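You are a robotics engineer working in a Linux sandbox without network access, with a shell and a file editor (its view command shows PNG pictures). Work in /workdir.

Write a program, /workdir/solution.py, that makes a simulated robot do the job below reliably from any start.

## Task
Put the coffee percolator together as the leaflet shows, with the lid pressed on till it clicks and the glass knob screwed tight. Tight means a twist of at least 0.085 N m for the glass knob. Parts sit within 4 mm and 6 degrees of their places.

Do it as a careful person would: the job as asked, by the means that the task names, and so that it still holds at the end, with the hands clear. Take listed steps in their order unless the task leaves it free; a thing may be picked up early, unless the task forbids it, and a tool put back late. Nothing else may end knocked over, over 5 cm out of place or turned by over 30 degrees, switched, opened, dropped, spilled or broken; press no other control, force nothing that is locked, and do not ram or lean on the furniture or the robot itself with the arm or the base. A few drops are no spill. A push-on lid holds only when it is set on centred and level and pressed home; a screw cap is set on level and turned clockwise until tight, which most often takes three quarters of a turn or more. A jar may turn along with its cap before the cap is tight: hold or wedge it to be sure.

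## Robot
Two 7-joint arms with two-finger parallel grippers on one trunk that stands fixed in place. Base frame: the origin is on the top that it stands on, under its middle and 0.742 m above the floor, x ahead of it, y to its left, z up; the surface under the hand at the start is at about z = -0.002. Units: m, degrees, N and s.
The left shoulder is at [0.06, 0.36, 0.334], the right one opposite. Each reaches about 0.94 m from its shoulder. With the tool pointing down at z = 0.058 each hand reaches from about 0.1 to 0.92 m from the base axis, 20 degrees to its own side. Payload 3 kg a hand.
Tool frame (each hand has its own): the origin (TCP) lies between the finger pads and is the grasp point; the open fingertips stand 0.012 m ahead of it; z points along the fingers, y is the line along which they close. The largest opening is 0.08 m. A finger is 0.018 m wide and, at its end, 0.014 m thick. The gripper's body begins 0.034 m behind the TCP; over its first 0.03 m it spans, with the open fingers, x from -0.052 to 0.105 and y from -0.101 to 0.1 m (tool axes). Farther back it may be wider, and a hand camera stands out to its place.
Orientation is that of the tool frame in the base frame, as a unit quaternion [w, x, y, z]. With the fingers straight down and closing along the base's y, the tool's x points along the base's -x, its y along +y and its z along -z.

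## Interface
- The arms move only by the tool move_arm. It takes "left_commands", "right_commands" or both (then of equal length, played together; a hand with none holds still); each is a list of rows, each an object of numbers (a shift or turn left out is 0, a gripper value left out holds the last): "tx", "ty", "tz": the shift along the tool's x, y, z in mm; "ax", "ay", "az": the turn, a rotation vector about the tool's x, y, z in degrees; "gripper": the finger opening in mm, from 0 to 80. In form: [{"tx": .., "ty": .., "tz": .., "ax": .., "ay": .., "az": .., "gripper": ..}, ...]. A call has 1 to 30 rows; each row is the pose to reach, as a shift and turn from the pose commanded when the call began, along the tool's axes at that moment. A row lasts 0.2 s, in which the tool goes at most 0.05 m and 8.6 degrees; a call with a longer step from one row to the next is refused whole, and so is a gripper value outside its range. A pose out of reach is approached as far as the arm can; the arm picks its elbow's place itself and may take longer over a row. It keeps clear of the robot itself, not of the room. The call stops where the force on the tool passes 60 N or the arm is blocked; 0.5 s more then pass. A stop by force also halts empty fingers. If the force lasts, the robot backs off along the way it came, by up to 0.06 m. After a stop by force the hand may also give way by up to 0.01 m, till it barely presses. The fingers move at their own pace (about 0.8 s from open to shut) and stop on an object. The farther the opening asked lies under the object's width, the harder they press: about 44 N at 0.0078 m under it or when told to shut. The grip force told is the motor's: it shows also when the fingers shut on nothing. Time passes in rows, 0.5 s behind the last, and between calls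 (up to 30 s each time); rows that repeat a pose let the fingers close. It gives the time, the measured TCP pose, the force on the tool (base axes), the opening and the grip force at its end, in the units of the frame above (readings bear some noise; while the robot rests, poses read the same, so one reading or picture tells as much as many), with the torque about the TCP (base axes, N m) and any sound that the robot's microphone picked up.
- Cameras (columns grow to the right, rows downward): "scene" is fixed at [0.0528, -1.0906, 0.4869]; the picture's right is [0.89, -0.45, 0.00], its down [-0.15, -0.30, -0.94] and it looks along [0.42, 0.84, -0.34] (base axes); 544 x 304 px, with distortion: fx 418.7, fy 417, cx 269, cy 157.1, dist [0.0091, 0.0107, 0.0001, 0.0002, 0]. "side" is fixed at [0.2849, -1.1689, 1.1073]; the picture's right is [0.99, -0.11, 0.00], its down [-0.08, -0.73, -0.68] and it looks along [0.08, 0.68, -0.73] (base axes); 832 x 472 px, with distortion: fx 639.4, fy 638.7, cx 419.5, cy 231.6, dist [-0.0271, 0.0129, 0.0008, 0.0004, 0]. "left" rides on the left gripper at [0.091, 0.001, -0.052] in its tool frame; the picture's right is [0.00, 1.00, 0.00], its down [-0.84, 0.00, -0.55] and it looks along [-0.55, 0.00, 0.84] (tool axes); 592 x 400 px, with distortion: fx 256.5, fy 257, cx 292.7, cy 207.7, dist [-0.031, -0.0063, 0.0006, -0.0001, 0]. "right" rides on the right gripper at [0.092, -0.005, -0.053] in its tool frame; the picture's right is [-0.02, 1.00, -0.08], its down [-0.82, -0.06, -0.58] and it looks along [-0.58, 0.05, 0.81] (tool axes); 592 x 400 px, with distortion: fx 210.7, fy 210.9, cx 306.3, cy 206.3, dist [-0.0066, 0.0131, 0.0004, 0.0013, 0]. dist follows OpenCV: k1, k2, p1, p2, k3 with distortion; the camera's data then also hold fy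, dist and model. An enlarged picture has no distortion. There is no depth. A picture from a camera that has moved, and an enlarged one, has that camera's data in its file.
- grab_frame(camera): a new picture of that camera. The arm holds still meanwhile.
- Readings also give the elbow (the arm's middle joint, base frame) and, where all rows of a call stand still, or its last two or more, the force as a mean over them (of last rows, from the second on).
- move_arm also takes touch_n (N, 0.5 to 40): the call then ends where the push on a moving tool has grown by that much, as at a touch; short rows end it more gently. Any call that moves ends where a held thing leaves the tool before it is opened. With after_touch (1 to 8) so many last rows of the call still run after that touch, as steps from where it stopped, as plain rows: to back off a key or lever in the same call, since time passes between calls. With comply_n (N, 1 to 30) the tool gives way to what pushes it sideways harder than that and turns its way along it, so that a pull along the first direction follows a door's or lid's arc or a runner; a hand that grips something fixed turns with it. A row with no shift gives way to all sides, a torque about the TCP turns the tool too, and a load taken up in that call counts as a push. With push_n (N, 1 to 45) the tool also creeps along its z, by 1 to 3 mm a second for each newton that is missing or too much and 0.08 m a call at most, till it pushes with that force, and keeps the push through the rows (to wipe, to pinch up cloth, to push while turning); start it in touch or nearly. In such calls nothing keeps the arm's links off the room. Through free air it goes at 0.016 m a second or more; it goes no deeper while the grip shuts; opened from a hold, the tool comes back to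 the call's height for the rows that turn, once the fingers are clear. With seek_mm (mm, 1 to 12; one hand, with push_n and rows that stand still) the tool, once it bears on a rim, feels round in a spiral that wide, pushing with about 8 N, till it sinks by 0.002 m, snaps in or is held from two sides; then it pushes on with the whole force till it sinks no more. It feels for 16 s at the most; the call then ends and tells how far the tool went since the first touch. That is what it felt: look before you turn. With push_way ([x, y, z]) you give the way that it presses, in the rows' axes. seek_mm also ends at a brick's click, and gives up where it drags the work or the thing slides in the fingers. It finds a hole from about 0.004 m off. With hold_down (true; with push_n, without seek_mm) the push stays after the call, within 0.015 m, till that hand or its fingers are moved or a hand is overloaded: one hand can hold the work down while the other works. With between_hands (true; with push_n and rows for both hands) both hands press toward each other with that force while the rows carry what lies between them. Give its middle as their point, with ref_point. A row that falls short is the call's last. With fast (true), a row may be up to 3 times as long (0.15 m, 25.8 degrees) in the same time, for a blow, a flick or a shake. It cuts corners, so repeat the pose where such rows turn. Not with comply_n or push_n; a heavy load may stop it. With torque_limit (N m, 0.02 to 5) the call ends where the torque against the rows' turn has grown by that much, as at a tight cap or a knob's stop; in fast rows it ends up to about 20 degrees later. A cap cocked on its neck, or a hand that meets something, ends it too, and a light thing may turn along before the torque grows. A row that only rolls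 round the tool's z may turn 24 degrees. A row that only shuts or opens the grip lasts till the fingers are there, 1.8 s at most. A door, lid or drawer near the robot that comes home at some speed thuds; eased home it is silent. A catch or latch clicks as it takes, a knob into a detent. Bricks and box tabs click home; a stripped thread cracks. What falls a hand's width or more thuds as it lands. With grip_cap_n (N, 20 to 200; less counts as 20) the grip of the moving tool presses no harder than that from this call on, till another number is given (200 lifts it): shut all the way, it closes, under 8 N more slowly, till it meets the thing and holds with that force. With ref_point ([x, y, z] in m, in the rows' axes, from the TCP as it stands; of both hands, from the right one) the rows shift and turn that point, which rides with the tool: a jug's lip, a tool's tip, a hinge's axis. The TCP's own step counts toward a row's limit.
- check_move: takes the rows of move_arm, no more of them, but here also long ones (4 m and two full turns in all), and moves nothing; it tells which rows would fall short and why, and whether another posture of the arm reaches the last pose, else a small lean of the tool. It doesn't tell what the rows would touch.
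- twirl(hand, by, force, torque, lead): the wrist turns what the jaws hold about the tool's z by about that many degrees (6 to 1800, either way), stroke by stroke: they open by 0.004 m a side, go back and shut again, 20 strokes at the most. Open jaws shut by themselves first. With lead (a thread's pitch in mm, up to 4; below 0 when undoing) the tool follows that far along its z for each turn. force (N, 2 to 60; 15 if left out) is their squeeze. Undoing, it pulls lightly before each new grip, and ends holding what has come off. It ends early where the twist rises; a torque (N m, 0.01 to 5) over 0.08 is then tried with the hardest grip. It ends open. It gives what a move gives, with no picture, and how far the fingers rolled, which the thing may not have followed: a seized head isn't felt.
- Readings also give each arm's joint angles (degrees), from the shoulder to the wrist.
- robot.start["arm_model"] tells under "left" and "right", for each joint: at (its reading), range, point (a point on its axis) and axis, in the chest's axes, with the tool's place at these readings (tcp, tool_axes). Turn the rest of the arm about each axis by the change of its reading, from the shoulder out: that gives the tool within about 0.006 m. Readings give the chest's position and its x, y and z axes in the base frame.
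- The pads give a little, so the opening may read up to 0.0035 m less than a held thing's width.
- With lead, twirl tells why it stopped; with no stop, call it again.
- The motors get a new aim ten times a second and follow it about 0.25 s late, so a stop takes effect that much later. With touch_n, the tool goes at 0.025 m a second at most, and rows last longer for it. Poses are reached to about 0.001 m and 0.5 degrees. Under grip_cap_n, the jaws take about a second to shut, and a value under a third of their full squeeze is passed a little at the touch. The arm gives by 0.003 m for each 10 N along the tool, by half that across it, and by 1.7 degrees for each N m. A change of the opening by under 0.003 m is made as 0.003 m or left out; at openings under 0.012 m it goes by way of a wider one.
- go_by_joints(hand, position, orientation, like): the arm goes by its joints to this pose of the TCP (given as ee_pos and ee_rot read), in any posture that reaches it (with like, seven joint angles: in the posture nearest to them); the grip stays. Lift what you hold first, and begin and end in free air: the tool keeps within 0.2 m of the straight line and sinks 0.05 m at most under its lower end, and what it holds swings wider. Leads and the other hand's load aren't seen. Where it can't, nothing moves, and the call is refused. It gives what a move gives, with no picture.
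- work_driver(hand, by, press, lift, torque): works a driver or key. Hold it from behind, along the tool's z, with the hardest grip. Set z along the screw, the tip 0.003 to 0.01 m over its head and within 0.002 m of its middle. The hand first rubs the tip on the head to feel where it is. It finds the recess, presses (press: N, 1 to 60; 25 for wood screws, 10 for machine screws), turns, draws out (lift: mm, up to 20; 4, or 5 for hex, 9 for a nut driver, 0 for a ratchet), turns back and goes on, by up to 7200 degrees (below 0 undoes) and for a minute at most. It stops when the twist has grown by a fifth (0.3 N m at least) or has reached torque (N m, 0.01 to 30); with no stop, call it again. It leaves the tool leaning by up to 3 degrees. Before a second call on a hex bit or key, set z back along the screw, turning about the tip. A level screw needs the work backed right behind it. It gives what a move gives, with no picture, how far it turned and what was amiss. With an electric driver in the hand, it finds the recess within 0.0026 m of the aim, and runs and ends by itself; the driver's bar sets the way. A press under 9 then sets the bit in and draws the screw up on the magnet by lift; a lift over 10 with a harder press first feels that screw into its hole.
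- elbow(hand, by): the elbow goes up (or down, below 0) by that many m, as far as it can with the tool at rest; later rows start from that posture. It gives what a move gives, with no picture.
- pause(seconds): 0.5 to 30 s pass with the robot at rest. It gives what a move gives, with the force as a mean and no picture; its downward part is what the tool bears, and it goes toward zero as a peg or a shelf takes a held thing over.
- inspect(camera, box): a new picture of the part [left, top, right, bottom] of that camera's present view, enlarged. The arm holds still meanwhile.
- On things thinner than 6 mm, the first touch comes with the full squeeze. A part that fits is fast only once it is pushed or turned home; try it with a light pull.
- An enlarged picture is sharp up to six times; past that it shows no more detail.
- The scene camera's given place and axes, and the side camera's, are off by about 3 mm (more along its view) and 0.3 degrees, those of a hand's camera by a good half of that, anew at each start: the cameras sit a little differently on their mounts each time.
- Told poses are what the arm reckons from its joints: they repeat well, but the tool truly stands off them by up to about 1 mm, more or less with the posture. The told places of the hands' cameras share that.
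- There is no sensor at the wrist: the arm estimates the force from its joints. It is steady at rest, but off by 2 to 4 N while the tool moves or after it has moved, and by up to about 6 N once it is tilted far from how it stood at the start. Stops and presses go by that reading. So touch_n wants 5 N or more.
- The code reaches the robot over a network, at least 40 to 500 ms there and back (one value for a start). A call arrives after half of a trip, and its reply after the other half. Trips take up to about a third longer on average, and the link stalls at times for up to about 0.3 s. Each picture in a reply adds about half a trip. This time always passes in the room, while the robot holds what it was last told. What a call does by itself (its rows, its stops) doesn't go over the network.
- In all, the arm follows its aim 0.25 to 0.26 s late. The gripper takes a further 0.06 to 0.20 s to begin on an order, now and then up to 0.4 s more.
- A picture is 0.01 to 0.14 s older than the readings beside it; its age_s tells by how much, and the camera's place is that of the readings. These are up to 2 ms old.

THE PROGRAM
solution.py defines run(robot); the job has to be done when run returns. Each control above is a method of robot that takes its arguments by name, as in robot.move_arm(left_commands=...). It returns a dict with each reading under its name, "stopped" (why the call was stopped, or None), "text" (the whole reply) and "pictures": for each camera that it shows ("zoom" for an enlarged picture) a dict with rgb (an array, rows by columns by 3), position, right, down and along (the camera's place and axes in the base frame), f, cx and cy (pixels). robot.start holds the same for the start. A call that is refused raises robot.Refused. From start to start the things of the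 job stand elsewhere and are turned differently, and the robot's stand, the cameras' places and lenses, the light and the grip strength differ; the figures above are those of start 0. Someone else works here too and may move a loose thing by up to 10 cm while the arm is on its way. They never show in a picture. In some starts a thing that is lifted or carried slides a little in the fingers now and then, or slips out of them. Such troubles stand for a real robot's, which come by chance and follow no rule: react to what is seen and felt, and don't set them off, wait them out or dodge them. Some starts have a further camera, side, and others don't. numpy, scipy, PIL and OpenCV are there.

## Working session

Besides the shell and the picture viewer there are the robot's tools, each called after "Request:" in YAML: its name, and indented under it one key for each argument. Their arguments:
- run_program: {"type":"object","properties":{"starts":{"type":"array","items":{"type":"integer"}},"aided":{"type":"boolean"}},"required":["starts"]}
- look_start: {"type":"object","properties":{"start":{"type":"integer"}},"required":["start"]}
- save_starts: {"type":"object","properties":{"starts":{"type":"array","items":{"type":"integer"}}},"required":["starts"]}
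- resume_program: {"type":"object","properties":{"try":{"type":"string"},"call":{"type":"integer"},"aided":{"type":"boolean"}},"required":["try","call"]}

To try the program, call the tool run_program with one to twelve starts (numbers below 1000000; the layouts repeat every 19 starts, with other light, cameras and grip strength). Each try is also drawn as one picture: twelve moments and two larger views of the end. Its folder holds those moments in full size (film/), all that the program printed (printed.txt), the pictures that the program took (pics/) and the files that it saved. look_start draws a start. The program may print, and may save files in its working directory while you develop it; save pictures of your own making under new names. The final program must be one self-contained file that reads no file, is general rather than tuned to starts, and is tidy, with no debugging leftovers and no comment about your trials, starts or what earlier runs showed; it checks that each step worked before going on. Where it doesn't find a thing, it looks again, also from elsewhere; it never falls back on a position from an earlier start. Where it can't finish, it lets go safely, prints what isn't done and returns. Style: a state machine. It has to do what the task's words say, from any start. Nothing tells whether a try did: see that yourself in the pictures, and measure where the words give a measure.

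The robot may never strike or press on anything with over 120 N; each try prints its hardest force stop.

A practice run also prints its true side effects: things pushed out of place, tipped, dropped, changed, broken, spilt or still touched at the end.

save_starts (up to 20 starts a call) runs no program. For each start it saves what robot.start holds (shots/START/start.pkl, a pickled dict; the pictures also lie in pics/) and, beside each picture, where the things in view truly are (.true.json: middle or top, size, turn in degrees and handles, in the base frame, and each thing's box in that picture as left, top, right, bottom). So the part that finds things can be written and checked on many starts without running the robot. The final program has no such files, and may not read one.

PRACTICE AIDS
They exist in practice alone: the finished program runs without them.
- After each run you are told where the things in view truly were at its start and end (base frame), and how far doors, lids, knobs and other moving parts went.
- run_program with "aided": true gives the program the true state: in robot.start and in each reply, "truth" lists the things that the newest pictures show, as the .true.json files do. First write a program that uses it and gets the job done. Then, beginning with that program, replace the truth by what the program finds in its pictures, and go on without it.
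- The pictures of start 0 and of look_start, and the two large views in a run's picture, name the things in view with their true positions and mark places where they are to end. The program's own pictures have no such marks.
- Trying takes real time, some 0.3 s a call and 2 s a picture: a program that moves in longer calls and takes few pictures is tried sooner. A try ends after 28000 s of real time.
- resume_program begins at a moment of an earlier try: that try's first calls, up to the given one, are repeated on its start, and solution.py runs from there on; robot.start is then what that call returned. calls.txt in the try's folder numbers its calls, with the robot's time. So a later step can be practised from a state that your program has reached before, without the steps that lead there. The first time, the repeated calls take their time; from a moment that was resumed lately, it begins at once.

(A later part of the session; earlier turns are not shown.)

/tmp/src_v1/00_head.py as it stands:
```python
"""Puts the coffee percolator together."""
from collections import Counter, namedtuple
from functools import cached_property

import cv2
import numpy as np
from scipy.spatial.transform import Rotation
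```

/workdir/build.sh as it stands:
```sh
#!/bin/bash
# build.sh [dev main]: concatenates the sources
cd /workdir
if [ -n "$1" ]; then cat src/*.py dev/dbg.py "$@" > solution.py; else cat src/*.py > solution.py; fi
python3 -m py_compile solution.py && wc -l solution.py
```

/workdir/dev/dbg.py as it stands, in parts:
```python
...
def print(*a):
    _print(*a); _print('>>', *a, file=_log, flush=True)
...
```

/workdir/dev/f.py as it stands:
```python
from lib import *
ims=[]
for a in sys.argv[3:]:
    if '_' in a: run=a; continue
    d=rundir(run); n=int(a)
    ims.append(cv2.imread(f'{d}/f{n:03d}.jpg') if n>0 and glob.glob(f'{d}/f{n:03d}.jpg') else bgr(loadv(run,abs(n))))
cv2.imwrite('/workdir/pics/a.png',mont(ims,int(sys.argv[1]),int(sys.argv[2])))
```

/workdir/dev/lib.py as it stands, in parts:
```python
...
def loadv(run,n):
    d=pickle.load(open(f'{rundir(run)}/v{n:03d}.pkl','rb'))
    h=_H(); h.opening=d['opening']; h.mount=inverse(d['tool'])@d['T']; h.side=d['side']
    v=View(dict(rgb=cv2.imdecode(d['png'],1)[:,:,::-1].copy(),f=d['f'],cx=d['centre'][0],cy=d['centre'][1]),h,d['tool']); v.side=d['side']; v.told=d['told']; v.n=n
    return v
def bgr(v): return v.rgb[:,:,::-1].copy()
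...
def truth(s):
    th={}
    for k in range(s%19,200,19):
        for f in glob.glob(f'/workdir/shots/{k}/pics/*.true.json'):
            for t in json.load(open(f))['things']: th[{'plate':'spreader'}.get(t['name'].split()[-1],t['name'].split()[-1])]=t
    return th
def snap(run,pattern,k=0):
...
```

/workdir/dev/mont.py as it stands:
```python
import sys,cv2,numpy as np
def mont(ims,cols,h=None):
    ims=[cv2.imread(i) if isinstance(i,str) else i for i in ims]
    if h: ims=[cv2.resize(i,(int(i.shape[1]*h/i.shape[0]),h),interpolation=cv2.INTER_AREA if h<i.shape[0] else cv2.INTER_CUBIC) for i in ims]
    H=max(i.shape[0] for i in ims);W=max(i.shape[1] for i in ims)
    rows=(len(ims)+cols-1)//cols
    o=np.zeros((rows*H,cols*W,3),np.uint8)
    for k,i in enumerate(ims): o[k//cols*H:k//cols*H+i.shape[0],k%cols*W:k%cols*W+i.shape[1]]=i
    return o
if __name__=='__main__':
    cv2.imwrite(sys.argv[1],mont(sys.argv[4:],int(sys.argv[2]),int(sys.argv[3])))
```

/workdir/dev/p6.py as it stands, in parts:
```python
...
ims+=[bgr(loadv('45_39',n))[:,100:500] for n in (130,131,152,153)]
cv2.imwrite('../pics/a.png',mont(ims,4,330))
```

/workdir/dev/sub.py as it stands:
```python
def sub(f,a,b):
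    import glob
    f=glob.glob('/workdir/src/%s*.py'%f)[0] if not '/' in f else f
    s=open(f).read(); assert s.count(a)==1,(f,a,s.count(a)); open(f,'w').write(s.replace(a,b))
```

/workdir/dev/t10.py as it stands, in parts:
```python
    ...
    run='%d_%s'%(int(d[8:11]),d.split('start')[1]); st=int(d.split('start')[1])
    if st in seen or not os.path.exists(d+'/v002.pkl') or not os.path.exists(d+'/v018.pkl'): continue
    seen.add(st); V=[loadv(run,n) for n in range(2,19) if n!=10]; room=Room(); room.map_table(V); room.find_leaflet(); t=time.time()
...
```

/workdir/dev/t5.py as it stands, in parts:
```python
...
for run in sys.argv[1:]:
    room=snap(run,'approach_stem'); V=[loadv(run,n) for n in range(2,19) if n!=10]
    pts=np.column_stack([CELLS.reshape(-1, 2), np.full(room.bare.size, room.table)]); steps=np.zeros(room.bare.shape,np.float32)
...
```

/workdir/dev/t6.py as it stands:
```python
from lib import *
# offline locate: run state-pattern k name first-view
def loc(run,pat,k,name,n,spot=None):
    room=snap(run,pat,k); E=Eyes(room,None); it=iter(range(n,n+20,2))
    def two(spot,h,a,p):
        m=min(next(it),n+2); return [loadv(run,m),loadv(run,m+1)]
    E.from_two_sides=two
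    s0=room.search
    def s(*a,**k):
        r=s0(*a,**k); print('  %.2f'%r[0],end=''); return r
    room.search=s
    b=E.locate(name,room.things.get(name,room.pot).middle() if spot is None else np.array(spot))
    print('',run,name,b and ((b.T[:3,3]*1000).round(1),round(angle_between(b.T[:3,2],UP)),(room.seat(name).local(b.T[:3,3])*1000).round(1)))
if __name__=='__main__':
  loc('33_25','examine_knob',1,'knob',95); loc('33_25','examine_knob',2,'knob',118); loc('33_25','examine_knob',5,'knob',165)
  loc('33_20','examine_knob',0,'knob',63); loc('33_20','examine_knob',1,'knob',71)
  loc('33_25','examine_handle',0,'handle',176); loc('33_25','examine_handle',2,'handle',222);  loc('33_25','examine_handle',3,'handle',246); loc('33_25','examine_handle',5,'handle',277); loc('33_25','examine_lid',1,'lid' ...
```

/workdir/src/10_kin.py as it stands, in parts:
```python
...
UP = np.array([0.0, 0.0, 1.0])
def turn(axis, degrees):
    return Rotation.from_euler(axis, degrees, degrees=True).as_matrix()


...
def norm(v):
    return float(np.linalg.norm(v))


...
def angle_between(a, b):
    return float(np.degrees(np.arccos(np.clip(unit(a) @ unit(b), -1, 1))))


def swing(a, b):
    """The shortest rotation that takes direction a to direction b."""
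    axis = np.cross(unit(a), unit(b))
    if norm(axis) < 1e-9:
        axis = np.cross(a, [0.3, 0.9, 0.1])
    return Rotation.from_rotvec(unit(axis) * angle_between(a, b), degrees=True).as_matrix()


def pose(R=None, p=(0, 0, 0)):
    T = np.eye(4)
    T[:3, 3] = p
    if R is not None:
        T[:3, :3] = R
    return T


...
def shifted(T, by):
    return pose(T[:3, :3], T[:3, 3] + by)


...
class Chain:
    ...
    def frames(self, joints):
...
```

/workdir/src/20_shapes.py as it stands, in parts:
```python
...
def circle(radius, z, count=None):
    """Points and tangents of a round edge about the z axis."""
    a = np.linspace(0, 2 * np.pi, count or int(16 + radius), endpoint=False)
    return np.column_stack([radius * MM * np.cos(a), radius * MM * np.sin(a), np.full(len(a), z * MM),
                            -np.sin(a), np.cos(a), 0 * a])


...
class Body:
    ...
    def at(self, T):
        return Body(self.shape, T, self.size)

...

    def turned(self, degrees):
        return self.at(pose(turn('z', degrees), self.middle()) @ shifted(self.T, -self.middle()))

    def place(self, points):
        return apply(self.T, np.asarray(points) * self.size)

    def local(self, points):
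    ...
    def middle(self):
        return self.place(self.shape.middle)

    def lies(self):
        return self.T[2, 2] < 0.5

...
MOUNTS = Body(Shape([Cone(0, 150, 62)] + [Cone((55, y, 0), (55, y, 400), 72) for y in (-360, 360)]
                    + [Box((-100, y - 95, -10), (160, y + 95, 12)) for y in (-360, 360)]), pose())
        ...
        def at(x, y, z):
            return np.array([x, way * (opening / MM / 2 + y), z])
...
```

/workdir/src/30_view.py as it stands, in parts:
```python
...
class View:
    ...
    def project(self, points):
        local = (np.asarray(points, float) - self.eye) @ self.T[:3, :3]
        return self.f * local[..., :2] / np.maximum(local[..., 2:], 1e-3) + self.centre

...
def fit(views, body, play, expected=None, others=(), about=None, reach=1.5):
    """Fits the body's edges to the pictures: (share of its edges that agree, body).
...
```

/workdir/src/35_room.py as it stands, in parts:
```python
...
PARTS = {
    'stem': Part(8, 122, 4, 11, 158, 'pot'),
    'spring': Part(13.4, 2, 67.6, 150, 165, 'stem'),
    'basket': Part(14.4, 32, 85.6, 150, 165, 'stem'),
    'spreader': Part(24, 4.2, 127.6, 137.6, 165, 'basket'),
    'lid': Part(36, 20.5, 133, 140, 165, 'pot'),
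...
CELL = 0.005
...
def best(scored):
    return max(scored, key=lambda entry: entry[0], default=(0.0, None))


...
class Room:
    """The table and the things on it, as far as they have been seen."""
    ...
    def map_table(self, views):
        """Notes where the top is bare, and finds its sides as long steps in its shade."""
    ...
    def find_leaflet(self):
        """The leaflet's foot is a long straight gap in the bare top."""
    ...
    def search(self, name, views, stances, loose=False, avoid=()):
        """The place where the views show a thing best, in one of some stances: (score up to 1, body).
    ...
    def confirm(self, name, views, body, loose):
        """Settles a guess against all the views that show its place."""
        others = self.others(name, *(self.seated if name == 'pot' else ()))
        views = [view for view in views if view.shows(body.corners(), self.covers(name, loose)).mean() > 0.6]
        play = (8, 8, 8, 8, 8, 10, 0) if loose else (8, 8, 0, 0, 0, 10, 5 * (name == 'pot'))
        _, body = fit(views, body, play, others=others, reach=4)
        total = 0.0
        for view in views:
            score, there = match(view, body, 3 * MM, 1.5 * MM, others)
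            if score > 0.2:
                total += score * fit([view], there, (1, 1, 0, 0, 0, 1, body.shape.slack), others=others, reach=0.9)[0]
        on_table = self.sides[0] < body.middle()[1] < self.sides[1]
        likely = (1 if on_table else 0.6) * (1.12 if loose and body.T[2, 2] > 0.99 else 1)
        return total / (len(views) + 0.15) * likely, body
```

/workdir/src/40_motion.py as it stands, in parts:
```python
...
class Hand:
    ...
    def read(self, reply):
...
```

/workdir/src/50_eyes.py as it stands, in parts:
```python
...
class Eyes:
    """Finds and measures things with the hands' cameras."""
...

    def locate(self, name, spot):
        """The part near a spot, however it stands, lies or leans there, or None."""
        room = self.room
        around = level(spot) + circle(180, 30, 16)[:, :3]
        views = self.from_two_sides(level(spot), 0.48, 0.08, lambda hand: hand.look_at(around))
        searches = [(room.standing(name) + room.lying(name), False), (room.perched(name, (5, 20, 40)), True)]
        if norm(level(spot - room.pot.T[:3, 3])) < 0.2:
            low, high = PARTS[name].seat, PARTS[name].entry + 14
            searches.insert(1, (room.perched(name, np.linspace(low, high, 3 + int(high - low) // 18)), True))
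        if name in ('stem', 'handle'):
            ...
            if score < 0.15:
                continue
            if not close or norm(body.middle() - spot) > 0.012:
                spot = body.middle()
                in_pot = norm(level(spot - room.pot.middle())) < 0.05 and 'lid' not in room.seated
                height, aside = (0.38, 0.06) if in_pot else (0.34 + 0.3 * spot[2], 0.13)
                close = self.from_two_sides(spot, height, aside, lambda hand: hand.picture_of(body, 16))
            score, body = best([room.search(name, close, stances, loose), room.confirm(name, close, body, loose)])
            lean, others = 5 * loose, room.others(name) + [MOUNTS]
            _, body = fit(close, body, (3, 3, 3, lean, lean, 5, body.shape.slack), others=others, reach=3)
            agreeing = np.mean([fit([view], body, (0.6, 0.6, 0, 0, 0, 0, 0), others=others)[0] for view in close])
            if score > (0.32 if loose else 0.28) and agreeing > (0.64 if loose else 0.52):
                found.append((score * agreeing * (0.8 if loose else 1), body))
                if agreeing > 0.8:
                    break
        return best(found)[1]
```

```bash
cd /workdir; sed -n '/== approach knob/,/screw 18 /p' runs/046_start65/log.txt | grep -E "^==|fit take|  locate|height|grip_cap" | sed "s/ q \[[^]]*\]//; s/, /,/g; s/  */ /g; s/F \[[^]]*\] Mz [-0-9.]*//; s/array//" | cut -c1-120 | grep -v "== \(carry\|examine\|approach\|insert\)"; cd dev;  python3 f.py 3 300 46_65 70 71 72 82 83 94
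```

```text
== take knob call 220
 fit take knob v61 ag 0.97 at [ 211.7 -445. -8.2] d [-0.1 -0.1 0.1] tilt 0.0 yaw 1.1 s 0.962
 fit take knob v62 ag 0.97 at [ 211.8 -444.9 -8.2] d [0.1 0.1 0.1] tilt 0.0 yaw 1.1 s 0.962
 fit take knob v62 ag 0.99 at [ 211.8 -444.9 -7.9] d [ 0.3 -0.1 -2.7] tilt 0.0 yaw 1.1 s 0.960
226 move r t 347.1 [0.2117,-0.4448,0.0163]  op 0.0316 30.9 {'grip_cap_n': 30} 
 height knob 164.5
== screw knob call 239
 locate knob (([ 245.,-126., 164.]),9) true ([0.245,-0.126,0.165],8.0,0)
== take knob call 261
 fit take knob v71 ag 0.63 at [ 246.8 -122.4 150. ] d [ 0.2 -0.3 -0.1] tilt 1.5 yaw -86.8 s 0.955
 fit take knob v72 ag 0.79 at [ 247. -122.5 151. ] d [ 0.2 -0.1 1. ] tilt 0.2 yaw -86.9 s 0.946
267 move l t 423.2 [0.2448,-0.1257,0.1723]  op 0.0328 25.8 {'grip_cap_n': 30} 
 height knob 165.2
== screw knob call 278
 locate knob (([ 243.,-121., 159.]),9) true ([0.243,-0.121,0.165],28.0,0)
== take knob call 302
 fit take knob v82 ag 0.62 at [ 241.9 -119.8 145.2] d [0.2 0.1 0.3] tilt 0.8 yaw -89.8 s 0.969
 fit take knob v83 ag 0.62 at [ 241.8 -119.7 144.7] d [-0.1 0.1 -0.5] tilt 0.3 yaw -89.7 s 0.975
 fit take knob v83 ag 0.70 at [ 244.2 -120.8 148. ] d [ 0.8 -0.6 0.2] tilt 1.1 yaw -89.5 s 0.981
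308 move l t 499.1 [0.2409,-0.1204,0.169]  op 0.0324 25.7 {'grip_cap_n': 30} 
 height knob 165.1
== screw knob call 319
 locate knob (([ 242.,-119., 160.]),1) true ([0.242,-0.119,0.165],9.0,0)
== take knob call 350
 fit take knob v95 ag 0.82 at [ 241.9 -121.9 146.5] d [-0.2 1.7 0.5] tilt 2.7 yaw -88.6 s 0.978
 fit take knob v96 ag 0.91 at [ 242. -119.9 149.2] d [0.1 2.1 2.7] tilt 1.2 yaw -88.5 s 0.966
 fit take knob v96 ag 0.92 at [ 242. -118.9 150. ] d [0.1 1.1 1.2] tilt 1.0 yaw -88.6 s 0.965
356 move l t 587.3 [0.2422,-0.1189,0.1719]  op 0.0324 30.5 {'grip_cap_n': 30} 
== screw knob call 356
359 move l t 593.7 [0.2423,-0.1188,0.1683]  op 0.0324 52.8 {'grip_cap_n': 200} 
```

View /workdir/pics/a.png

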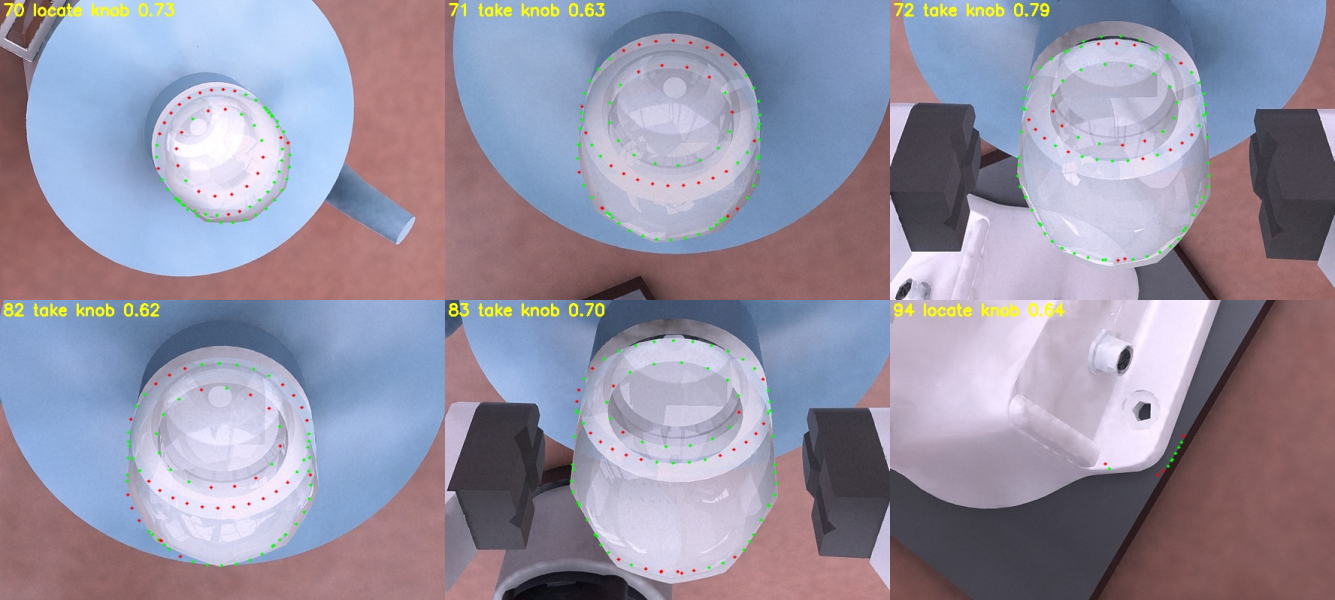

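```bash
cd /workdir/dev; cat > e.py <<'EOF'
from sub import sub
sub('50',"""            lean, others = 5 * loose, room.others(name) + [MOUNTS]
            _, body = fit(close, body, (3, 3, 3, lean, lean, 5, body.shape.slack), others=others, reach=3)
            agreeing = np.mean([fit([view], body, (0.6, 0.6, 0, 0, 0, 0, 0), others=others)[0] for view in close])
""","""            agreeing, body = self.measure(name, close, body, 5 * loose)
            if loose and not body.lies():
                upright = self.measure(name, close, body.righted(), 0)
                agreeing, body = upright if upright[0] > agreeing - 0.05 else (agreeing, body)
""")
sub('50',"""    def locate(self, name, spot):
""","""    def measure(self, name, views, body, lean):
        \"\"\"Fits a part to several views, each of which may be a little off: (share of edges that agree, body).\"\"\"
        others = self.room.others(name) + [MOUNTS]
        _, body = fit(views, body, (3, 3, 3, lean, lean, 5, body.shape.slack), others=others, reach=3)
        return np.mean([fit([view], body, (0.6, 0.6, 0, 0, 0, 0, 0), others=others)[0] for view in views]), body

    def locate(self, name, spot):
""")
sub('20',"""    def turned(self, degrees):
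        return self.at(pose(turn('z', degrees), self.middle()) @ shifted(self.T, -self.middle()))
""","""    def turned(self, degrees):
        return self.at(pose(turn('z', degrees), self.middle()) @ shifted(self.T, -self.middle()))

    def righted(self):
        return self.at(pose(swing(self.T[:3, 2], UP), self.middle()) @ shifted(self.T, -self.middle()))
""")
sub('35',"""        likely = (1 if on_table else 0.6) * (1.12 if loose and body.T[2, 2] > 0.99 else 1)
        return total / (len(views) + 0.15) * likely, body
""","""        return total / (len(views) + 0.15) * (1 if on_table else 0.6), body
""")
EOF
python3 e.py; grep -h "search knob" ../runs/046_start65/log.txt | awk '{print $3}' | uniq | tr '\n' ' '; cat > t12.py <<'EOF'
from t6 import *
m0=Eyes.measure
def m(*a):
    r=m0(*a); print(' (%.2f t%.0f)'%(r[0],angle_between(r[1].T[:3,2],UP)),end=''); return r
Eyes.measure=m
loc('45_39','examine_knob',0,'knob',128)
loc('46_65','examine_knob',0,'knob',67);loc('46_65','examine_knob',1,'knob',78);loc('46_65','examine_knob',2,'knob',89)
loc('33_25','examine_knob',1,'knob',95); loc('33_25','examine_knob',2,'knob',118); loc('33_20','examine_knob',0,'knob',63); loc('33_25','examine_lid',1,'lid',73); loc('33_25','examine_handle',2,'handle',222)
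EOF
python3 t12.py
```

```text
v2..18 v67..68 v69..70 v67..68 v78..79 v80..81 v78..79 v89..90 v91..92 v89..90 v93..94   0.00  0.53  0.48 (0.78 t22) (0.69 t0)  0.00 45_39 knob (array([291.2, 209.8, 147.2]), 22, array([1.1, 0.8, 2.2]))
  0.00  0.49  0.44 (0.79 t0) (0.84 t0) 46_65 knob (array([ 244.3, -126.5,  149.1]), 0, array([-0. , -1.1,  4.7]))
  0.00  0.53  0.40 (0.65 t8) (0.77 t0)  0.00 46_65 knob (array([ 243.1, -121.2,  146.4]), 0, array([1. , 0.5, 2.4]))
  0.00  0.51  0.43 (0.90 t0) (0.90 t0) 46_65 knob (array([ 241.5, -119.4,  148.9]), 0, array([-0.4, -1. ,  4.7]))
  0.15  0.00Traceback (most recent call last):
  File "/workdir/dev/t12.py", line 8, in <module>
    loc('33_25','examine_knob',1,'knob',95); loc('33_25','examine_knob',2,'knob',118); loc('33_20','examine_knob',0,'knob',63); loc('33_25','examine_lid',1,'lid',73); loc('33_25','examine_handle',2,'handle',222)
    ~~~^^^^^^^^^^^^^^^^^^^^^^^^^^^^^^^^^^^^
  File "/workdir/dev/t6.py", line 12, in loc
    b=E.locate(name,room.things.get(name,room.pot).middle() if spot is None else np.array(spot))
  File "/workdir/solution.py", line 1499, in locate
  File "/workdir/dev/t12.py", line 4, in m
    r=m0(*a); print(' (%.2f t%.0f)'%(r[0],angle_between(r[1].T[:3,2],UP)),end=''); return r
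  File "/workdir/solution.py", line 1474, in measure
    searches = [(room.standing(name) + room.lying(name), False), (room.perched(name, (5, 20, 40)), True)]
                                                        ^^^^^^^^^^
AttributeError: 'NoneType' object has no attribute 'shape'
```

```bash
cd /workdir/dev; cat > e.py <<'EOF'
from sub import sub
sub('50',"best([room.search(name, close, stances, loose), room.confirm(name, close, body, loose)])","best([room.confirm(name, close, body, loose), room.search(name, close, stances, loose)])")
sub('50',"upright[0] > agreeing - 0.05","upright[0] > agreeing - 0.1")
EOF
python3 e.py; sed -i '/^loc(.45_39/d;/^loc(.46_65/d' t12.py; python3 t12.py; cd ..; cat src/00_head.py; sed -n 1,100p src/10_kin.py; sed -n 130,210p src/10_kin.py
```

```text
  0.15  0.00 (0.00 t94)  0.59  0.52 (0.77 t18) (0.78 t0)  0.13 33_25 knob (array([ 310.1, -148.4,  148.8]), 0, array([0.4, 0.9, 0.6]))
  0.00  0.22  0.10 (0.30 t23) (0.17 t0) 33_25 knob None
  0.00  0.50  0.52 (0.89 t1) (0.86 t0) 33_20 knob (array([286.7, 213.3, 151.1]), 0, array([2.3, 2. , 7.1]))
  0.60  0.76 (0.95 t0) 33_25 lid (array([ 388.4, -336.4,   -4.9]), 0, array([  -3.6,  210.3, -132. ]))
  0.18  0.13 (0.29 t0)  0.21  0.12 (0.28 t12) (0.25 t0)  0.16  0.11 (0.31 t52) (0.15 t0) 33_25 handle None
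"""Puts the coffee percolator together."""
from collections import Counter, defaultdict, namedtuple
from contextlib import contextmanager
from functools import cached_property
from itertools import islice

import cv2
import numpy as np
from scipy.spatial.transform import Rotation

# ---------------------------------------------------------------- geometry

DOWN = np.diag([-1.0, 1.0, -1.0])      # fingers down, closing along the base's y
UP = np.array([0.0, 0.0, 1.0])


def turn(axis, degrees):
    return Rotation.from_euler(axis, degrees, degrees=True).as_matrix()


def unit(v):
    v = np.asarray(v, float)
    return v / np.maximum(np.linalg.norm(v, axis=-1, keepdims=True), 1e-12)


def norm(v):
    return float(np.linalg.norm(v))


def wrap(degrees):
    return (degrees + 180.0) % 360.0 - 180.0


def bearing(v):
    return float(np.degrees(np.arctan2(v[1], v[0])))


def angle_between(a, b):
    return float(np.degrees(np.arccos(np.clip(unit(a) @ unit(b), -1, 1))))


def swing(a, b):
    """The shortest rotation that takes direction a to direction b."""
    axis = np.cross(unit(a), unit(b))
    if norm(axis) < 1e-9:
        axis = np.cross(a, [0.3, 0.9, 0.1])
    return Rotation.from_rotvec(unit(axis) * angle_between(a, b), degrees=True).as_matrix()


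def pose(R=None, p=(0, 0, 0)):
    T = np.eye(4)
    T[:3, 3] = p
    if R is not None:
        T[:3, :3] = R
    return T


def inverse(T):
    return pose(T[:3, :3].T, -T[:3, :3].T @ T[:3, 3])


def apply(T, points):
    return np.asarray(points, float) @ T[:3, :3].T + T[:3, 3]


def shifted(T, by):
    return pose(T[:3, :3], T[:3, 3] + by)


def spun(T, degrees):
    return T @ pose(turn('z', degrees))


def backed_off(T, distance):
    return shifted(T, -distance * T[:3, 2])


def between(a, b, share):
    step = inverse(a) @ b
    return a @ pose(Rotation.from_rotvec(Rotation.from_matrix(step[:3, :3]).as_rotvec() * share).as_matrix(),
                    step[:3, 3] * share)


def offset(a, b):
    """How far apart two poses are, at 5 cm from their origins."""
    return np.abs(apply(a - b, 0.05 * np.eye(3))).max()


def level(v):
    return np.asarray(v) * (1, 1, 0)


def tool_axes(heading, pitch=0.0):
    """Tool orientation; with a positive pitch the fingers point toward the heading."""
    return turn('z', heading) @ turn('y', -pitch) @ DOWN


def grid(*axes):
    return np.stack(np.meshgrid(*axes, indexing='ij'), -1).reshape(-1, len(axes)).astype(float)


# ---------------------------------------------------------------- arm kinematics
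# The left arm is the mirror image of the right one, so one chain serves both.

SHOULDER = np.array([0.06, -0.36, 0.334])
UPPER_ARM, FOREARM, ELBOW_OFFSET, WRIST_OFFSET, TOOL_LENGTH = 0.316, 0.384, 0.0825, 0.088, 0.207
CHAIN = [(0, 0, 0), (0, 0, -90), (0, UPPER_ARM, 90), (ELBOW_OFFSET, 0, 90),
         (-ELBOW_OFFSET, FOREARM, -90), (0, 0, 90), (WRIST_OFFSET, 0, 90)]
JOINT_SIGN = np.array([1, 1, 1, -1, 1, -1, 1])
JOINT_ZERO = np.array([0, 0, 0, 0, 0, 180, 180])

def link_step(i, theta):
    """Transforms of link i for an array of joint angles in radians."""
    a, d, alpha = CHAIN[i]
    ca, sa = np.cos(np.radians(alpha)), np.sin(np.radians(alpha))
    c, s = np.cos(theta), np.sin(theta)
    T = np.zeros((len(theta), 4, 4))
    T[:, 0, 0], T[:, 0, 1], T[:, 0, 3] = c, -s, a
    T[:, 1, 0], T[:, 1, 1], T[:, 1, 2], T[:, 1, 3] = s * ca, c * ca, -sa, -d * sa
    T[:, 2, 0], T[:, 2, 1], T[:, 2, 2], T[:, 2, 3] = s * sa, c * sa, ca, d * ca
    T[:, 3, 3] = 1
    return T


class Chain:
    """Forward and inverse kinematics of one arm, for many postures at once."""

    def __init__(self, side, ranges):
        self.flip = MIRROR if side == 'left' else np.eye(4)
        self.low, self.high = np.array(ranges, float).T
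        self.shoulder = apply(self.flip, SHOULDER)
        self.pedestal = PEDESTAL_BALLS @ self.flip

    def frames(self, joints):
        theta = np.radians(np.atleast_2d(joints) * JOINT_SIGN + JOINT_ZERO)
        T, frames = pose(p=SHOULDER), []
        for i in range(7):
            T = T @ link_step(i, theta[:, i])
            frames.append(T)
        frames.append(T @ pose(p=(0, 0, TOOL_LENGTH)))
        return self.flip @ np.stack(frames, 1) @ self.flip

    def tool(self, joints):
        return self.frames(joints)[0, 7]

    def balls(self, frames):
        """Centres of the link balls."""
        F = frames[:, LINK_BALLS[:, 0].astype(int)]
        return np.einsum('nbij,bj->nbi', F[..., :3, :3], apply(self.flip, LINK_BALLS[:, 1:4])) + F[..., :3, 3]

    def margin(self, joints):
        """How many degrees the nearest joint is from its end."""
        return np.minimum(joints - self.low, self.high - joints).min(-1)

    def postures(self, T, last=None):
        """All postures that reach a tool pose, for given angles of the last joint."""
        if last is None:
            last = np.arange(self.low[6] + 2, self.high[6], 4.0)
        goal = pose(p=-SHOULDER) @ self.flip @ T @ self.flip @ pose(p=(0, 0, -TOOL_LENGTH))
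        t7 = np.radians(np.tile(last, 4) + JOINT_ZERO[6])
        wrist_branch = np.repeat([1, 1, -1, -1], len(last))
        shoulder_branch = np.repeat([1, -1, 1, -1], len(last))
        F6 = goal @ np.linalg.inv(link_step(6, t7))
        s6 = -np.einsum('nji,nj->ni', F6[:, :3, :3], F6[:, :3, 3])
        upper, fore = np.hypot(UPPER_ARM, ELBOW_OFFSET), np.hypot(FOREARM, ELBOW_OFFSET)
        bend = np.arctan2(ELBOW_OFFSET, UPPER_ARM) + np.arctan2(ELBOW_OFFSET, FOREARM)
        with np.errstate(invalid='ignore'):
            t4 = -bend - np.arccos(((s6 ** 2).sum(1) - upper ** 2 - fore ** 2) / (2 * upper * fore))
            across = ELBOW_OFFSET * (1 - np.cos(t4)) - UPPER_ARM * np.sin(t4)
            along = ELBOW_OFFSET * np.sin(t4) - UPPER_ARM * np.cos(t4) - FOREARM
            t6 = np.arctan2(s6[:, 0], s6[:, 1]) + wrist_branch * np.arccos(along / np.hypot(s6[:, 0], s6[:, 1]))
        t5 = np.arctan2(s6[:, 2] * across, (s6[:, 0] * np.cos(t6) - s6[:, 1] * np.sin(t6)) * across)
        lower = (link_step(3, t4) @ link_step(4, t5) @ link_step(5, t6))[:, :3, :3]
        R = F6[:, :3, :3] @ lower.transpose(0, 2, 1)
        t2 = shoulder_branch * np.arccos(np.clip(R[:, 2, 2], -1, 1))
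        t1 = np.arctan2(shoulder_branch * R[:, 1, 2], shoulder_branch * R[:, 0, 2])
        t3 = np.arctan2(shoulder_branch * R[:, 2, 1], -shoulder_branch * R[:, 2, 0])
        joints = (np.degrees(np.stack([t1, t2, t3, t4, t5, t6, t7], 1)) - JOINT_ZERO) * JOINT_SIGN
        joints = joints[np.isfinite(joints).all(1)]
        middle = (self.low + self.high) / 2
        joints = middle + wrap(joints - middle)
        return joints[self.margin(joints) > 0]

    def nearest(self, T, joints):
        """The posture at a tool pose that is most like the one given, or that one if there is none."""
        return min(self.postures(T), key=lambda found: norm(found - joints), default=joints)
```

```bash
cd /workdir; sed -n 1,120p src/20_shapes.py; sed -n 1,120p src/30_view.py
```

```text
# ---------------------------------------------------------------- shapes
# Measures are given in mm. The parts share one size factor, which is measured on the pot.

MM = 0.001
FINGERTIP = 12 * MM                    # how far the fingers reach beyond the tool's point


def circle(radius, z, count=None):
    """Points and tangents of a round edge about the z axis."""
    a = np.linspace(0, 2 * np.pi, count or int(16 + radius), endpoint=False)
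    return np.column_stack([radius * MM * np.cos(a), radius * MM * np.sin(a), np.full(len(a), z * MM),
                            -np.sin(a), np.cos(a), 0 * a])


def line(a, b, count=6):
    """Points and tangents of a straight edge."""
    share = (np.arange(count)[:, None] + 0.5) / count
    step = np.subtract(b, a)
    return np.hstack([(a + share * step) * MM, np.tile(unit(step), (count, 1))])


def slab(start, step, low, high):
    """The stretch of each ray start + t * step that lies between two bounds."""
    step = np.where(np.abs(step) < 1e-9, 1e-9, step)
    a, b = (low - start) / step, (high - start) / step
    return np.minimum(a, b), np.maximum(a, b)


def outside(beyond):
    """The distance from a solid, given how far a point lies beyond each of its square faces."""
    return np.linalg.norm(np.maximum(beyond, 0), axis=1) + np.minimum(beyond.max(1), 0)


class Cone:
    """A cut cone or cylinder with a bore, upright between two heights or between two points."""

    def __init__(self, a, b, r0, r1=None, bore=0.0, outlined=True):
        a, b = (np.array(end if np.ndim(end) else (0, 0, end), float) for end in (a, b))
        self.T = pose(swing(UP, b - a), a * MM)
        self.length, self.r0, self.r1 = norm(b - a) * MM, r0 * MM, (r0 if r1 is None else r1) * MM
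        self.slope = (self.r1 - self.r0) / self.length
        self.bore, self.outlined = bore * MM, outlined
        self.corners = apply(self.T, np.vstack([circle(r0, 0, 16), circle(self.r1 / MM, self.length / MM, 16)])[:, :3])

    def hides(self, points, eye, skin=0.3 * MM):
        start = apply(inverse(self.T), points)
        step = apply(inverse(self.T), eye) - start
        enter, leave = slab(start[:, 2], step[:, 2], skin, self.length - skin)
        enter, leave = np.maximum(enter, 0), np.minimum(leave, 1)
        r, dr = self.r0 - skin * np.hypot(1, self.slope) + self.slope * start[:, 2], self.slope * step[:, 2]
        a = (step[:, :2] ** 2).sum(1) - dr ** 2 + 1e-15
        b = (start[:, :2] * step[:, :2]).sum(1) - r * dr
        c = (start[:, :2] ** 2).sum(1) - r ** 2
        root = np.sqrt(np.maximum(b * b - a * c, 0))
        t = np.clip([enter, leave, (-b - root) / a, (-b + root) / a], enter, leave)
        radius = np.hypot(start[:, 0] + t * step[:, 0], start[:, 1] + t * step[:, 1])
        return (enter < leave) & ((radius < r + t * dr + 1e-6) & (radius > self.bore + skin * (self.bore > 0))).any(0)

    def distance(self, points):
        x, y, z = apply(inverse(self.T), points).T
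        radius = np.hypot(x, y)
        wall = (radius - self.r0 - self.slope * z) / np.hypot(1, self.slope)
        beyond = np.array([np.maximum(radius - max(self.r0, self.r1), self.bore - radius),
                           np.maximum(-z, z - self.length)])
        return np.maximum(wall, outside(beyond.T))

    def outline(self, eye):
        x, y, z = apply(inverse(self.T), eye)
        cosine = (self.r0 + self.slope * z) / max(np.hypot(x, y), 1e-9)
        if not self.outlined or abs(cosine) > 0.9:
            return []
        edges = []
        for a in np.arctan2(y, x) + np.arccos(cosine) * np.array([-1, 1]):
            out = np.array([np.cos(a), np.sin(a), 0])
            ends = apply(self.T, [out * self.r0, out * self.r1 + UP * self.length]) / MM
            edges.append(line(*ends, int(np.clip(self.length / (5 * MM), 3, 20))))
        return edges


class Box:
    """A box, with its edges rounded by a radius."""

    def __init__(self, low, high, rounding=0.0, outlined=True):
        self.low, self.high = np.minimum(low, high) * MM, np.maximum(low, high) * MM
        self.rounding, self.outlined = rounding * MM, outlined
        self.corners = grid(*zip(self.low, self.high))

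    def hides(self, points, eye):
        skin = 0.3 * MM + 0.3 * self.rounding
        enter, leave = slab(points, eye - points, self.low + skin, self.high - skin)
        return np.maximum(enter.max(1), 0) < np.minimum(leave.min(1), 1)

    def distance(self, points):
        return outside(np.maximum(self.low - points, points - self.high))

    def outline(self, eye):
        if not self.outlined:
            return []
        middle, half = (self.low + self.high) / 2, (self.high - self.low) / 2 - self.rounding
        edges = []
        for out in grid(*[(-1, 0, 1)] * 3):
            if np.abs(out).sum() != 2:
                continue
            along, at = 1 - np.abs(out), middle + out * half
            if self.rounding:
                normal = unit(np.cross(along, eye - at))
                normal *= np.sign(normal @ out)
                if (normal * out).min() < 0:
                    continue
                at = at + normal * self.rounding
            count = int(np.clip(half @ along / (2 * MM), 3, 16))
            edges.append(line((at - along * half) / MM, (at + along * half) / MM, count))
        return edges


class Shape:
    """Solids, further edges, the colour that tells the thing and the least share of it in a view.

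    The first solid is the one that shows best. Ridges are soft edges that show only in the outline,
    inner edges show through glass, and blur tells how far off an edge may seem (mm).
# ---------------------------------------------------------------- pictures

EDGE_DIRECTIONS = 12


def camera_pose(picture):
    axes = np.column_stack([picture['right'], picture['down'], picture['along']])
    return pose(Rotation.from_matrix(axes).as_matrix(), picture['position'])


def ramp(value, zero, one):
    return np.clip((value - zero) / (one - zero), 0, 1)


class View:
    """A picture from a hand's camera, with its geometry."""

    def __init__(self, picture, hand, tool):
        self.rgb = picture['rgb']
        self.height, self.width = self.rgb.shape[:2]
        self.f, self.centre = picture['f'], np.array([picture['cx'], picture['cy']])
        self.tool = tool
        self.gripper = Body(gripper_shape(hand.opening), tool)
        self.T = tool @ hand.mount
        self.eye = self.T[:3, 3]
        self.smaller = {}

    def project(self, points):
        local = (np.asarray(points, float) - self.eye) @ self.T[:3, :3]
        return self.f * local[..., :2] / np.maximum(local[..., 2:], 1e-3) + self.centre

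    def pixel_size(self, points):
        return np.maximum((np.asarray(points) - self.eye) @ self.T[:3, 2], 1e-3) / self.f

    def onto_plane(self, pixels, point, normal=UP):
        """Where the rays of these pixels meet a plane."""
        rays = (np.asarray(pixels) - self.centre) / self.f @ self.T[:3, :2].T + self.T[:3, 2]
        return self.eye + rays * ((point - self.eye) @ normal / (rays @ normal))[..., None]

    def frames(self, pixels, border=3):
        return ((pixels > border) & (pixels < (self.width - border - 1, self.height - border - 1))).all(-1)

    def shows(self, points, others=()):
        points = np.atleast_2d(points)
        shown = self.frames(self.project(points))
        for body in (self.gripper, *others):
            shown &= ~body.hides(points, self.eye)
        return shown

    def dazzles(self, pixels):
        """Where the picture is too bright to show an edge."""
        columns, rows = pixels.astype(int).T
        return self.smooth[rows, columns].min(1) > 245

    @cached_property
    def smooth(self):
        return cv2.GaussianBlur(self.rgb.astype(np.float32), (0, 0), 0.9)

    @cached_property
    def colours(self):
        """Maps of how well each pixel fits each colour, judged against the table's reddish top."""
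        r, g, b = np.moveaxis(np.log(self.smooth + 6), -1, 0)
        green, blue = g - r, b - g
        reddish = (green < -0.14) & (blue > -0.75)
        if reddish.mean() < 0.03:
            reddish = green < np.percentile(green, 10) + 0.01
        r0, g0, green0, blue0 = (np.median(channel[reddish]) for channel in (r, g, green, blue))
        green0 = min(green0, -0.16)
        unred = ramp(green, 0.75 * green0, 0.45 * green0)
        teal = ramp(green, 0.1, 0.2)
        yellow = (green - green0) - (blue - blue0)
        brass = ramp(yellow, 0.25, 0.55) * ramp(blue, -0.35, -0.6) * ramp(green, -0.7, -0.5)
        brass = np.maximum(brass, ramp(g, 5.1, 5.3) * ramp(blue, -0.2, -0.3) * ramp(green, -0.2, -0.12))
        black = np.maximum(ramp(r - r0, -0.6, -0.95), unred * ramp(r - r0, -0.05, -0.35)) * (1 - teal) * (1 - brass)
        pale = unred * (1 - teal) * (1 - brass) * ramp(g - g0, 0.0, 0.25)
        wood = ramp(g - g0, 0.12, 0.3) * ramp(blue, -0.14, -0.24)
        table = (1 - unred) * (1 - wood * ramp(green - green0, 0.05, 0.12)) * (1 - black)
        table *= ramp(np.hypot(green - green0, blue - blue0), 0.3, 0.15)
        return dict(any=unred, brass=brass, wood=wood, black=black, pale=pale, table=table)

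    def patches(self, colour, radius):
        """The middles of patches of a colour that are about so many pixels in radius, plainest first."""
        factor = int(np.clip(radius / 3, 1, 8))
        small, sigma = self.reduced(colour, factor), 0.6 * radius / factor
        plain = cv2.GaussianBlur(small, (0, 0), sigma) - 0.9 * cv2.GaussianBlur(small, (0, 0), 2 * sigma)
        peaks = (plain > 0.13) & (plain == cv2.dilate(plain, np.ones((2 * int(1.5 * sigma) + 3,) * 2)))
        return (np.argwhere(peaks)[np.argsort(-plain[peaks]), ::-1] + 0.5) * factor - 0.5

    def fill_coil(self, near):
        """Paints the spring's coils over with one colour, so that only its outline is left."""
        gap = int(np.clip(3 * MM / self.pixel_size(near), 3, 31)) | 1
        brass = cv2.morphologyEx((self.colours['brass'] > 0.3).astype(np.uint8), cv2.MORPH_OPEN, np.ones((3, 3)))
        count, labels, stats, middles = cv2.connectedComponentsWithStats(
            cv2.morphologyEx(brass, cv2.MORPH_CLOSE, np.ones((gap, gap))))
        areas = stats[:, cv2.CC_STAT_AREA] * (self.pixel_size(near) / MM) ** 2
        coils = [label for label in range(1, count) if 60 < areas[label] < 600]
        if coils:
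            coil = min(coils, key=lambda label: norm(middles[label] - self.project(near)))
            rgb = self.rgb.copy()
            cv2.fillConvexPoly(rgb, cv2.convexHull(np.argwhere(labels == coil)[:, ::-1]), (255, 235, 0))
            self.rgb, self.smaller = rgb, {}
            del self.smooth, self.colours

    def reduced(self, name, factor):
        """A colour map, or the maps of edges by direction, at a coarser grain."""
        if (name, factor) not in self.smaller:
            source = self.smooth if name == 'edges' else self.colours[name].astype(np.float32)
            source = source[:self.height // factor * factor, :self.width // factor * factor]
            small = cv2.resize(source, None, fx=1 / factor, fy=1 / factor, interpolation=cv2.INTER_AREA)
            self.smaller[name, factor] = edge_maps(small) if name == 'edges' else small
        return self.smaller[name, factor]

    def edges_of(self, body, others=()):
        """The body's edges that show: points in its own frame, their pixels and their normals."""
        fingers = body.shape is self.gripper.shape
        edges = np.vstack(body.shape.edges) if fingers else body.edges(self.eye)
        points = body.place(edges[:, :3])
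        pixels = self.project(points)
        tangents = self.project(body.place(edges[:, :3] + 0.1 * MM * edges[:, 3:])) - pixels
        shown = np.linalg.norm(tangents, axis=1) * self.pixel_size(points) > 0.015 * MM
```

```bash
cd /workdir/dev; cat > t13.py <<'EOF'
from lib import *
ims=[]; seen=set()
for d in sorted(glob.glob('/workdir/runs/0[34]*_start*'))[::-1]:
    run=d.split('/')[-1].replace('start',''); st=int(run.split('_')[1])
    if st in seen or not glob.glob(d+'/s*_approach_stem.pk') or not glob.glob(d+'/v002.pkl'): continue
    room=snap(run,'approach_stem',0)
    if 'leaflet' not in room.things: continue
    seen.add(st); L=room.things['leaflet']
    Z,Y=np.meshgrid(np.linspace(0.33,0,150),np.linspace(0.24,-0.24,218),indexing='ij')
    P=L.place(np.column_stack([0*Y.ravel(),Y.ravel(),Z.ravel()])); out=np.zeros((150,218,3),np.uint8); vs=[]
    for n in range(2,19):
        try: v=loadv(run,n)
        except Exception: continue
        vs.append((v.frames(v.project(P)).mean()-norm(v.eye-L.middle()),v))
    for _,v in sorted(vs,key=lambda e:e[0]):
        px=v.project(P).astype(np.float32); m=v.frames(px).reshape(150,218)
        out[m]=cv2.remap(bgr(v),px.reshape(150,218,2),None,cv2.INTER_LINEAR)[m]
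    cv2.putText(out,str(st),(2,14),0,0.5,(0,0,255),2); ims.append(out)
    if len(ims)==30: break
cv2.imwrite('../pics/a.png',mont(ims,6,150)); print(len(ims))
EOF
python3 t13.py
```

```text
20
```

View /workdir/pics/a.png

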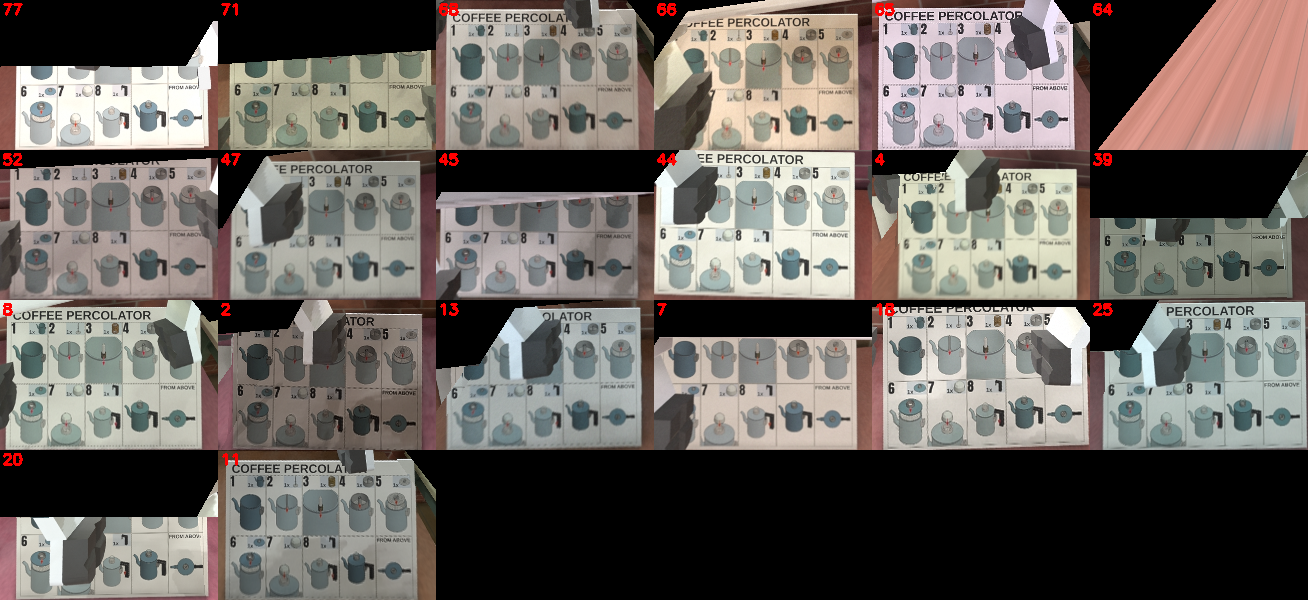

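```bash
cd /workdir/dev; cat > t14.py <<'EOF'
from lib import *
ims=[]; seen=set()
for d in sorted(glob.glob('/workdir/runs/0[2345]*_start*'))[::-1]:
    run=d.split('/')[-1].replace('start',''); st=int(run.split('_')[1])
    if st in seen or not glob.glob(d+'/log.txt'): continue
    m=re.search(r'search pot v(\d+)\.\.(\d+)',open(d+'/log.txt').read())
    if not m or int(m[1])>3: continue
    seen.add(st); vs=[loadv(run,n) for n in range(int(m[1]),int(m[2])+1)]; vs=[v for v in vs if v.f<600]
    room=Room(); room.map_table(vs); room.find_leaflet(); L=room.things.get('leaflet'); t=truth(st)['leaflet']
    foot=np.array(t['centre'])-0.096*turn('z',t['yaw'])[:,1]
    err=norm((L.T[:3,3]-foot)[:2]) if L else 9
    print('%d:%.0f'%(st,err*1000),end=' ')
    if err>0.03 or st in (45,7,71,77):
        im=cv2.cvtColor((room.bare*255).astype(np.uint8),8)
        for p,c in ((foot,(0,255,0)),)+(((L.T[:3,3],(0,0,255)),) if L else ()): cv2.circle(im,(int((p[1]+0.9)/CELL),int((p[0]+0.05)/CELL)),4,c,-1)
        cv2.putText(im,str(st),(2,14),0,0.5,(0,0,255),2); ims.append(im)
cv2.imwrite('../pics/a.png',mont(ims,3,190))
EOF
python3 t14.py
```

```text
77:10 71:12 68:15 66:15 65:773 64:14 52:19 47:7 45:21 44:24 4:9 39:248 8:9 2:9000 13:17 7:22 18:31 25:29 20:527 11:6 6:24 16:3 12:6 10:6 5:3 3:4 
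```

View /workdir/pics/a.png

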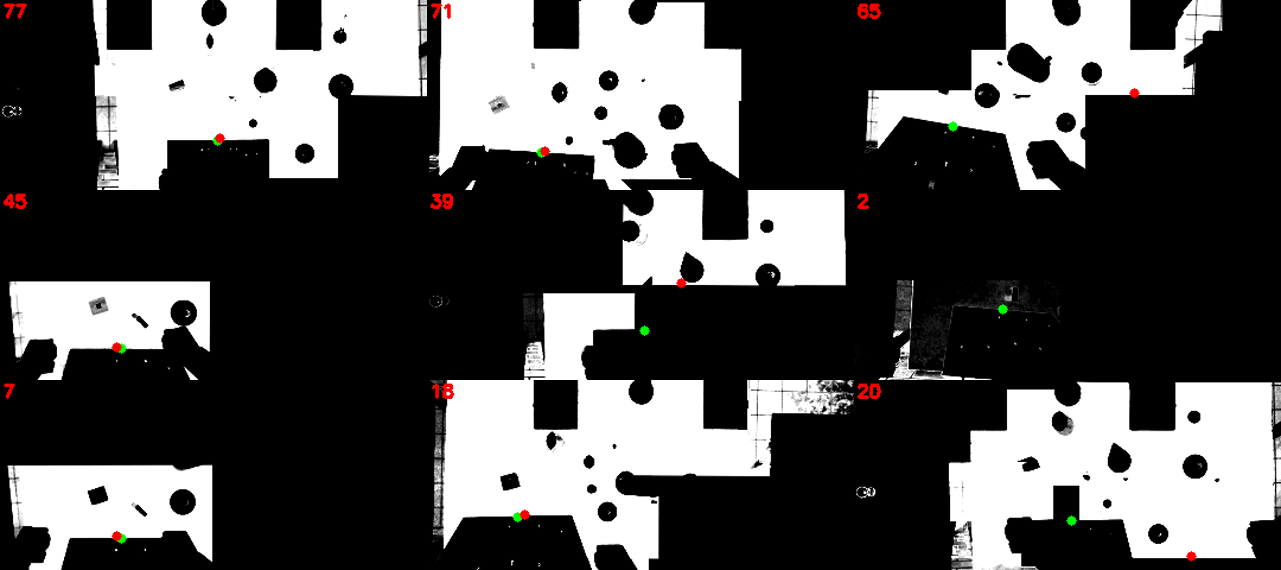

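```bash
cd /workdir/dev; cat > t14.py <<'EOF'
from lib import *
for d in sorted(glob.glob('/workdir/runs/0*_start*')):
    run=d.split('/')[-1].replace('start',''); st=int(run.split('_')[1])
    if int(run[:3])<int(sys.argv[1]) or not glob.glob(d+'/s*_approach_stem.pk'): continue
    room=snap(run,'approach_stem',0); L=room.things.get('leaflet'); T=truth(st); t=T['leaflet']
    foot=np.array(t['centre'])-0.096*turn('z',t['yaw'])[:,1]
    miss=[n for n in (*PARTS,'block') if n in T and (n not in room.things or norm((room.things[n].middle()-T[n]['centre'])[:2])>0.03)]
    print('%s:%.0f'%(run,1000*norm((L.T[:3,3]-foot)[:2]) if L else 9999),*miss,end='  ')
EOF
python3 t14.py 30; cat > e.py <<'EOF'
from sub import sub
sub('70',"""            except Trouble as trouble:
                print('%s: %s' % (self.due, trouble))
""","""            except (Trouble, ValueError, cv2.error) as trouble:     # the latter two: a picture that cannot be measured
                print('%s: %s' % (self.due, trouble))
""")
EOF
python3 e.py; cd ..; ./build.sh dev/m_job.py
```

```text
033_11:15  033_20:10  033_25:15 handle  033_7:11  035_13:2  035_18:17  035_2:1  035_7:11  036_7:11 stem  037_13:2  037_2:1  037_8:12  038_13:2 stem  040_39:8  040_4:13  040_44:24 handle  040_45:11  040_47:3  040_52:4  046_64:1278  046_65:12  046_66:3  046_68:6  046_71:8  046_77:10  2281 solution.py
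```

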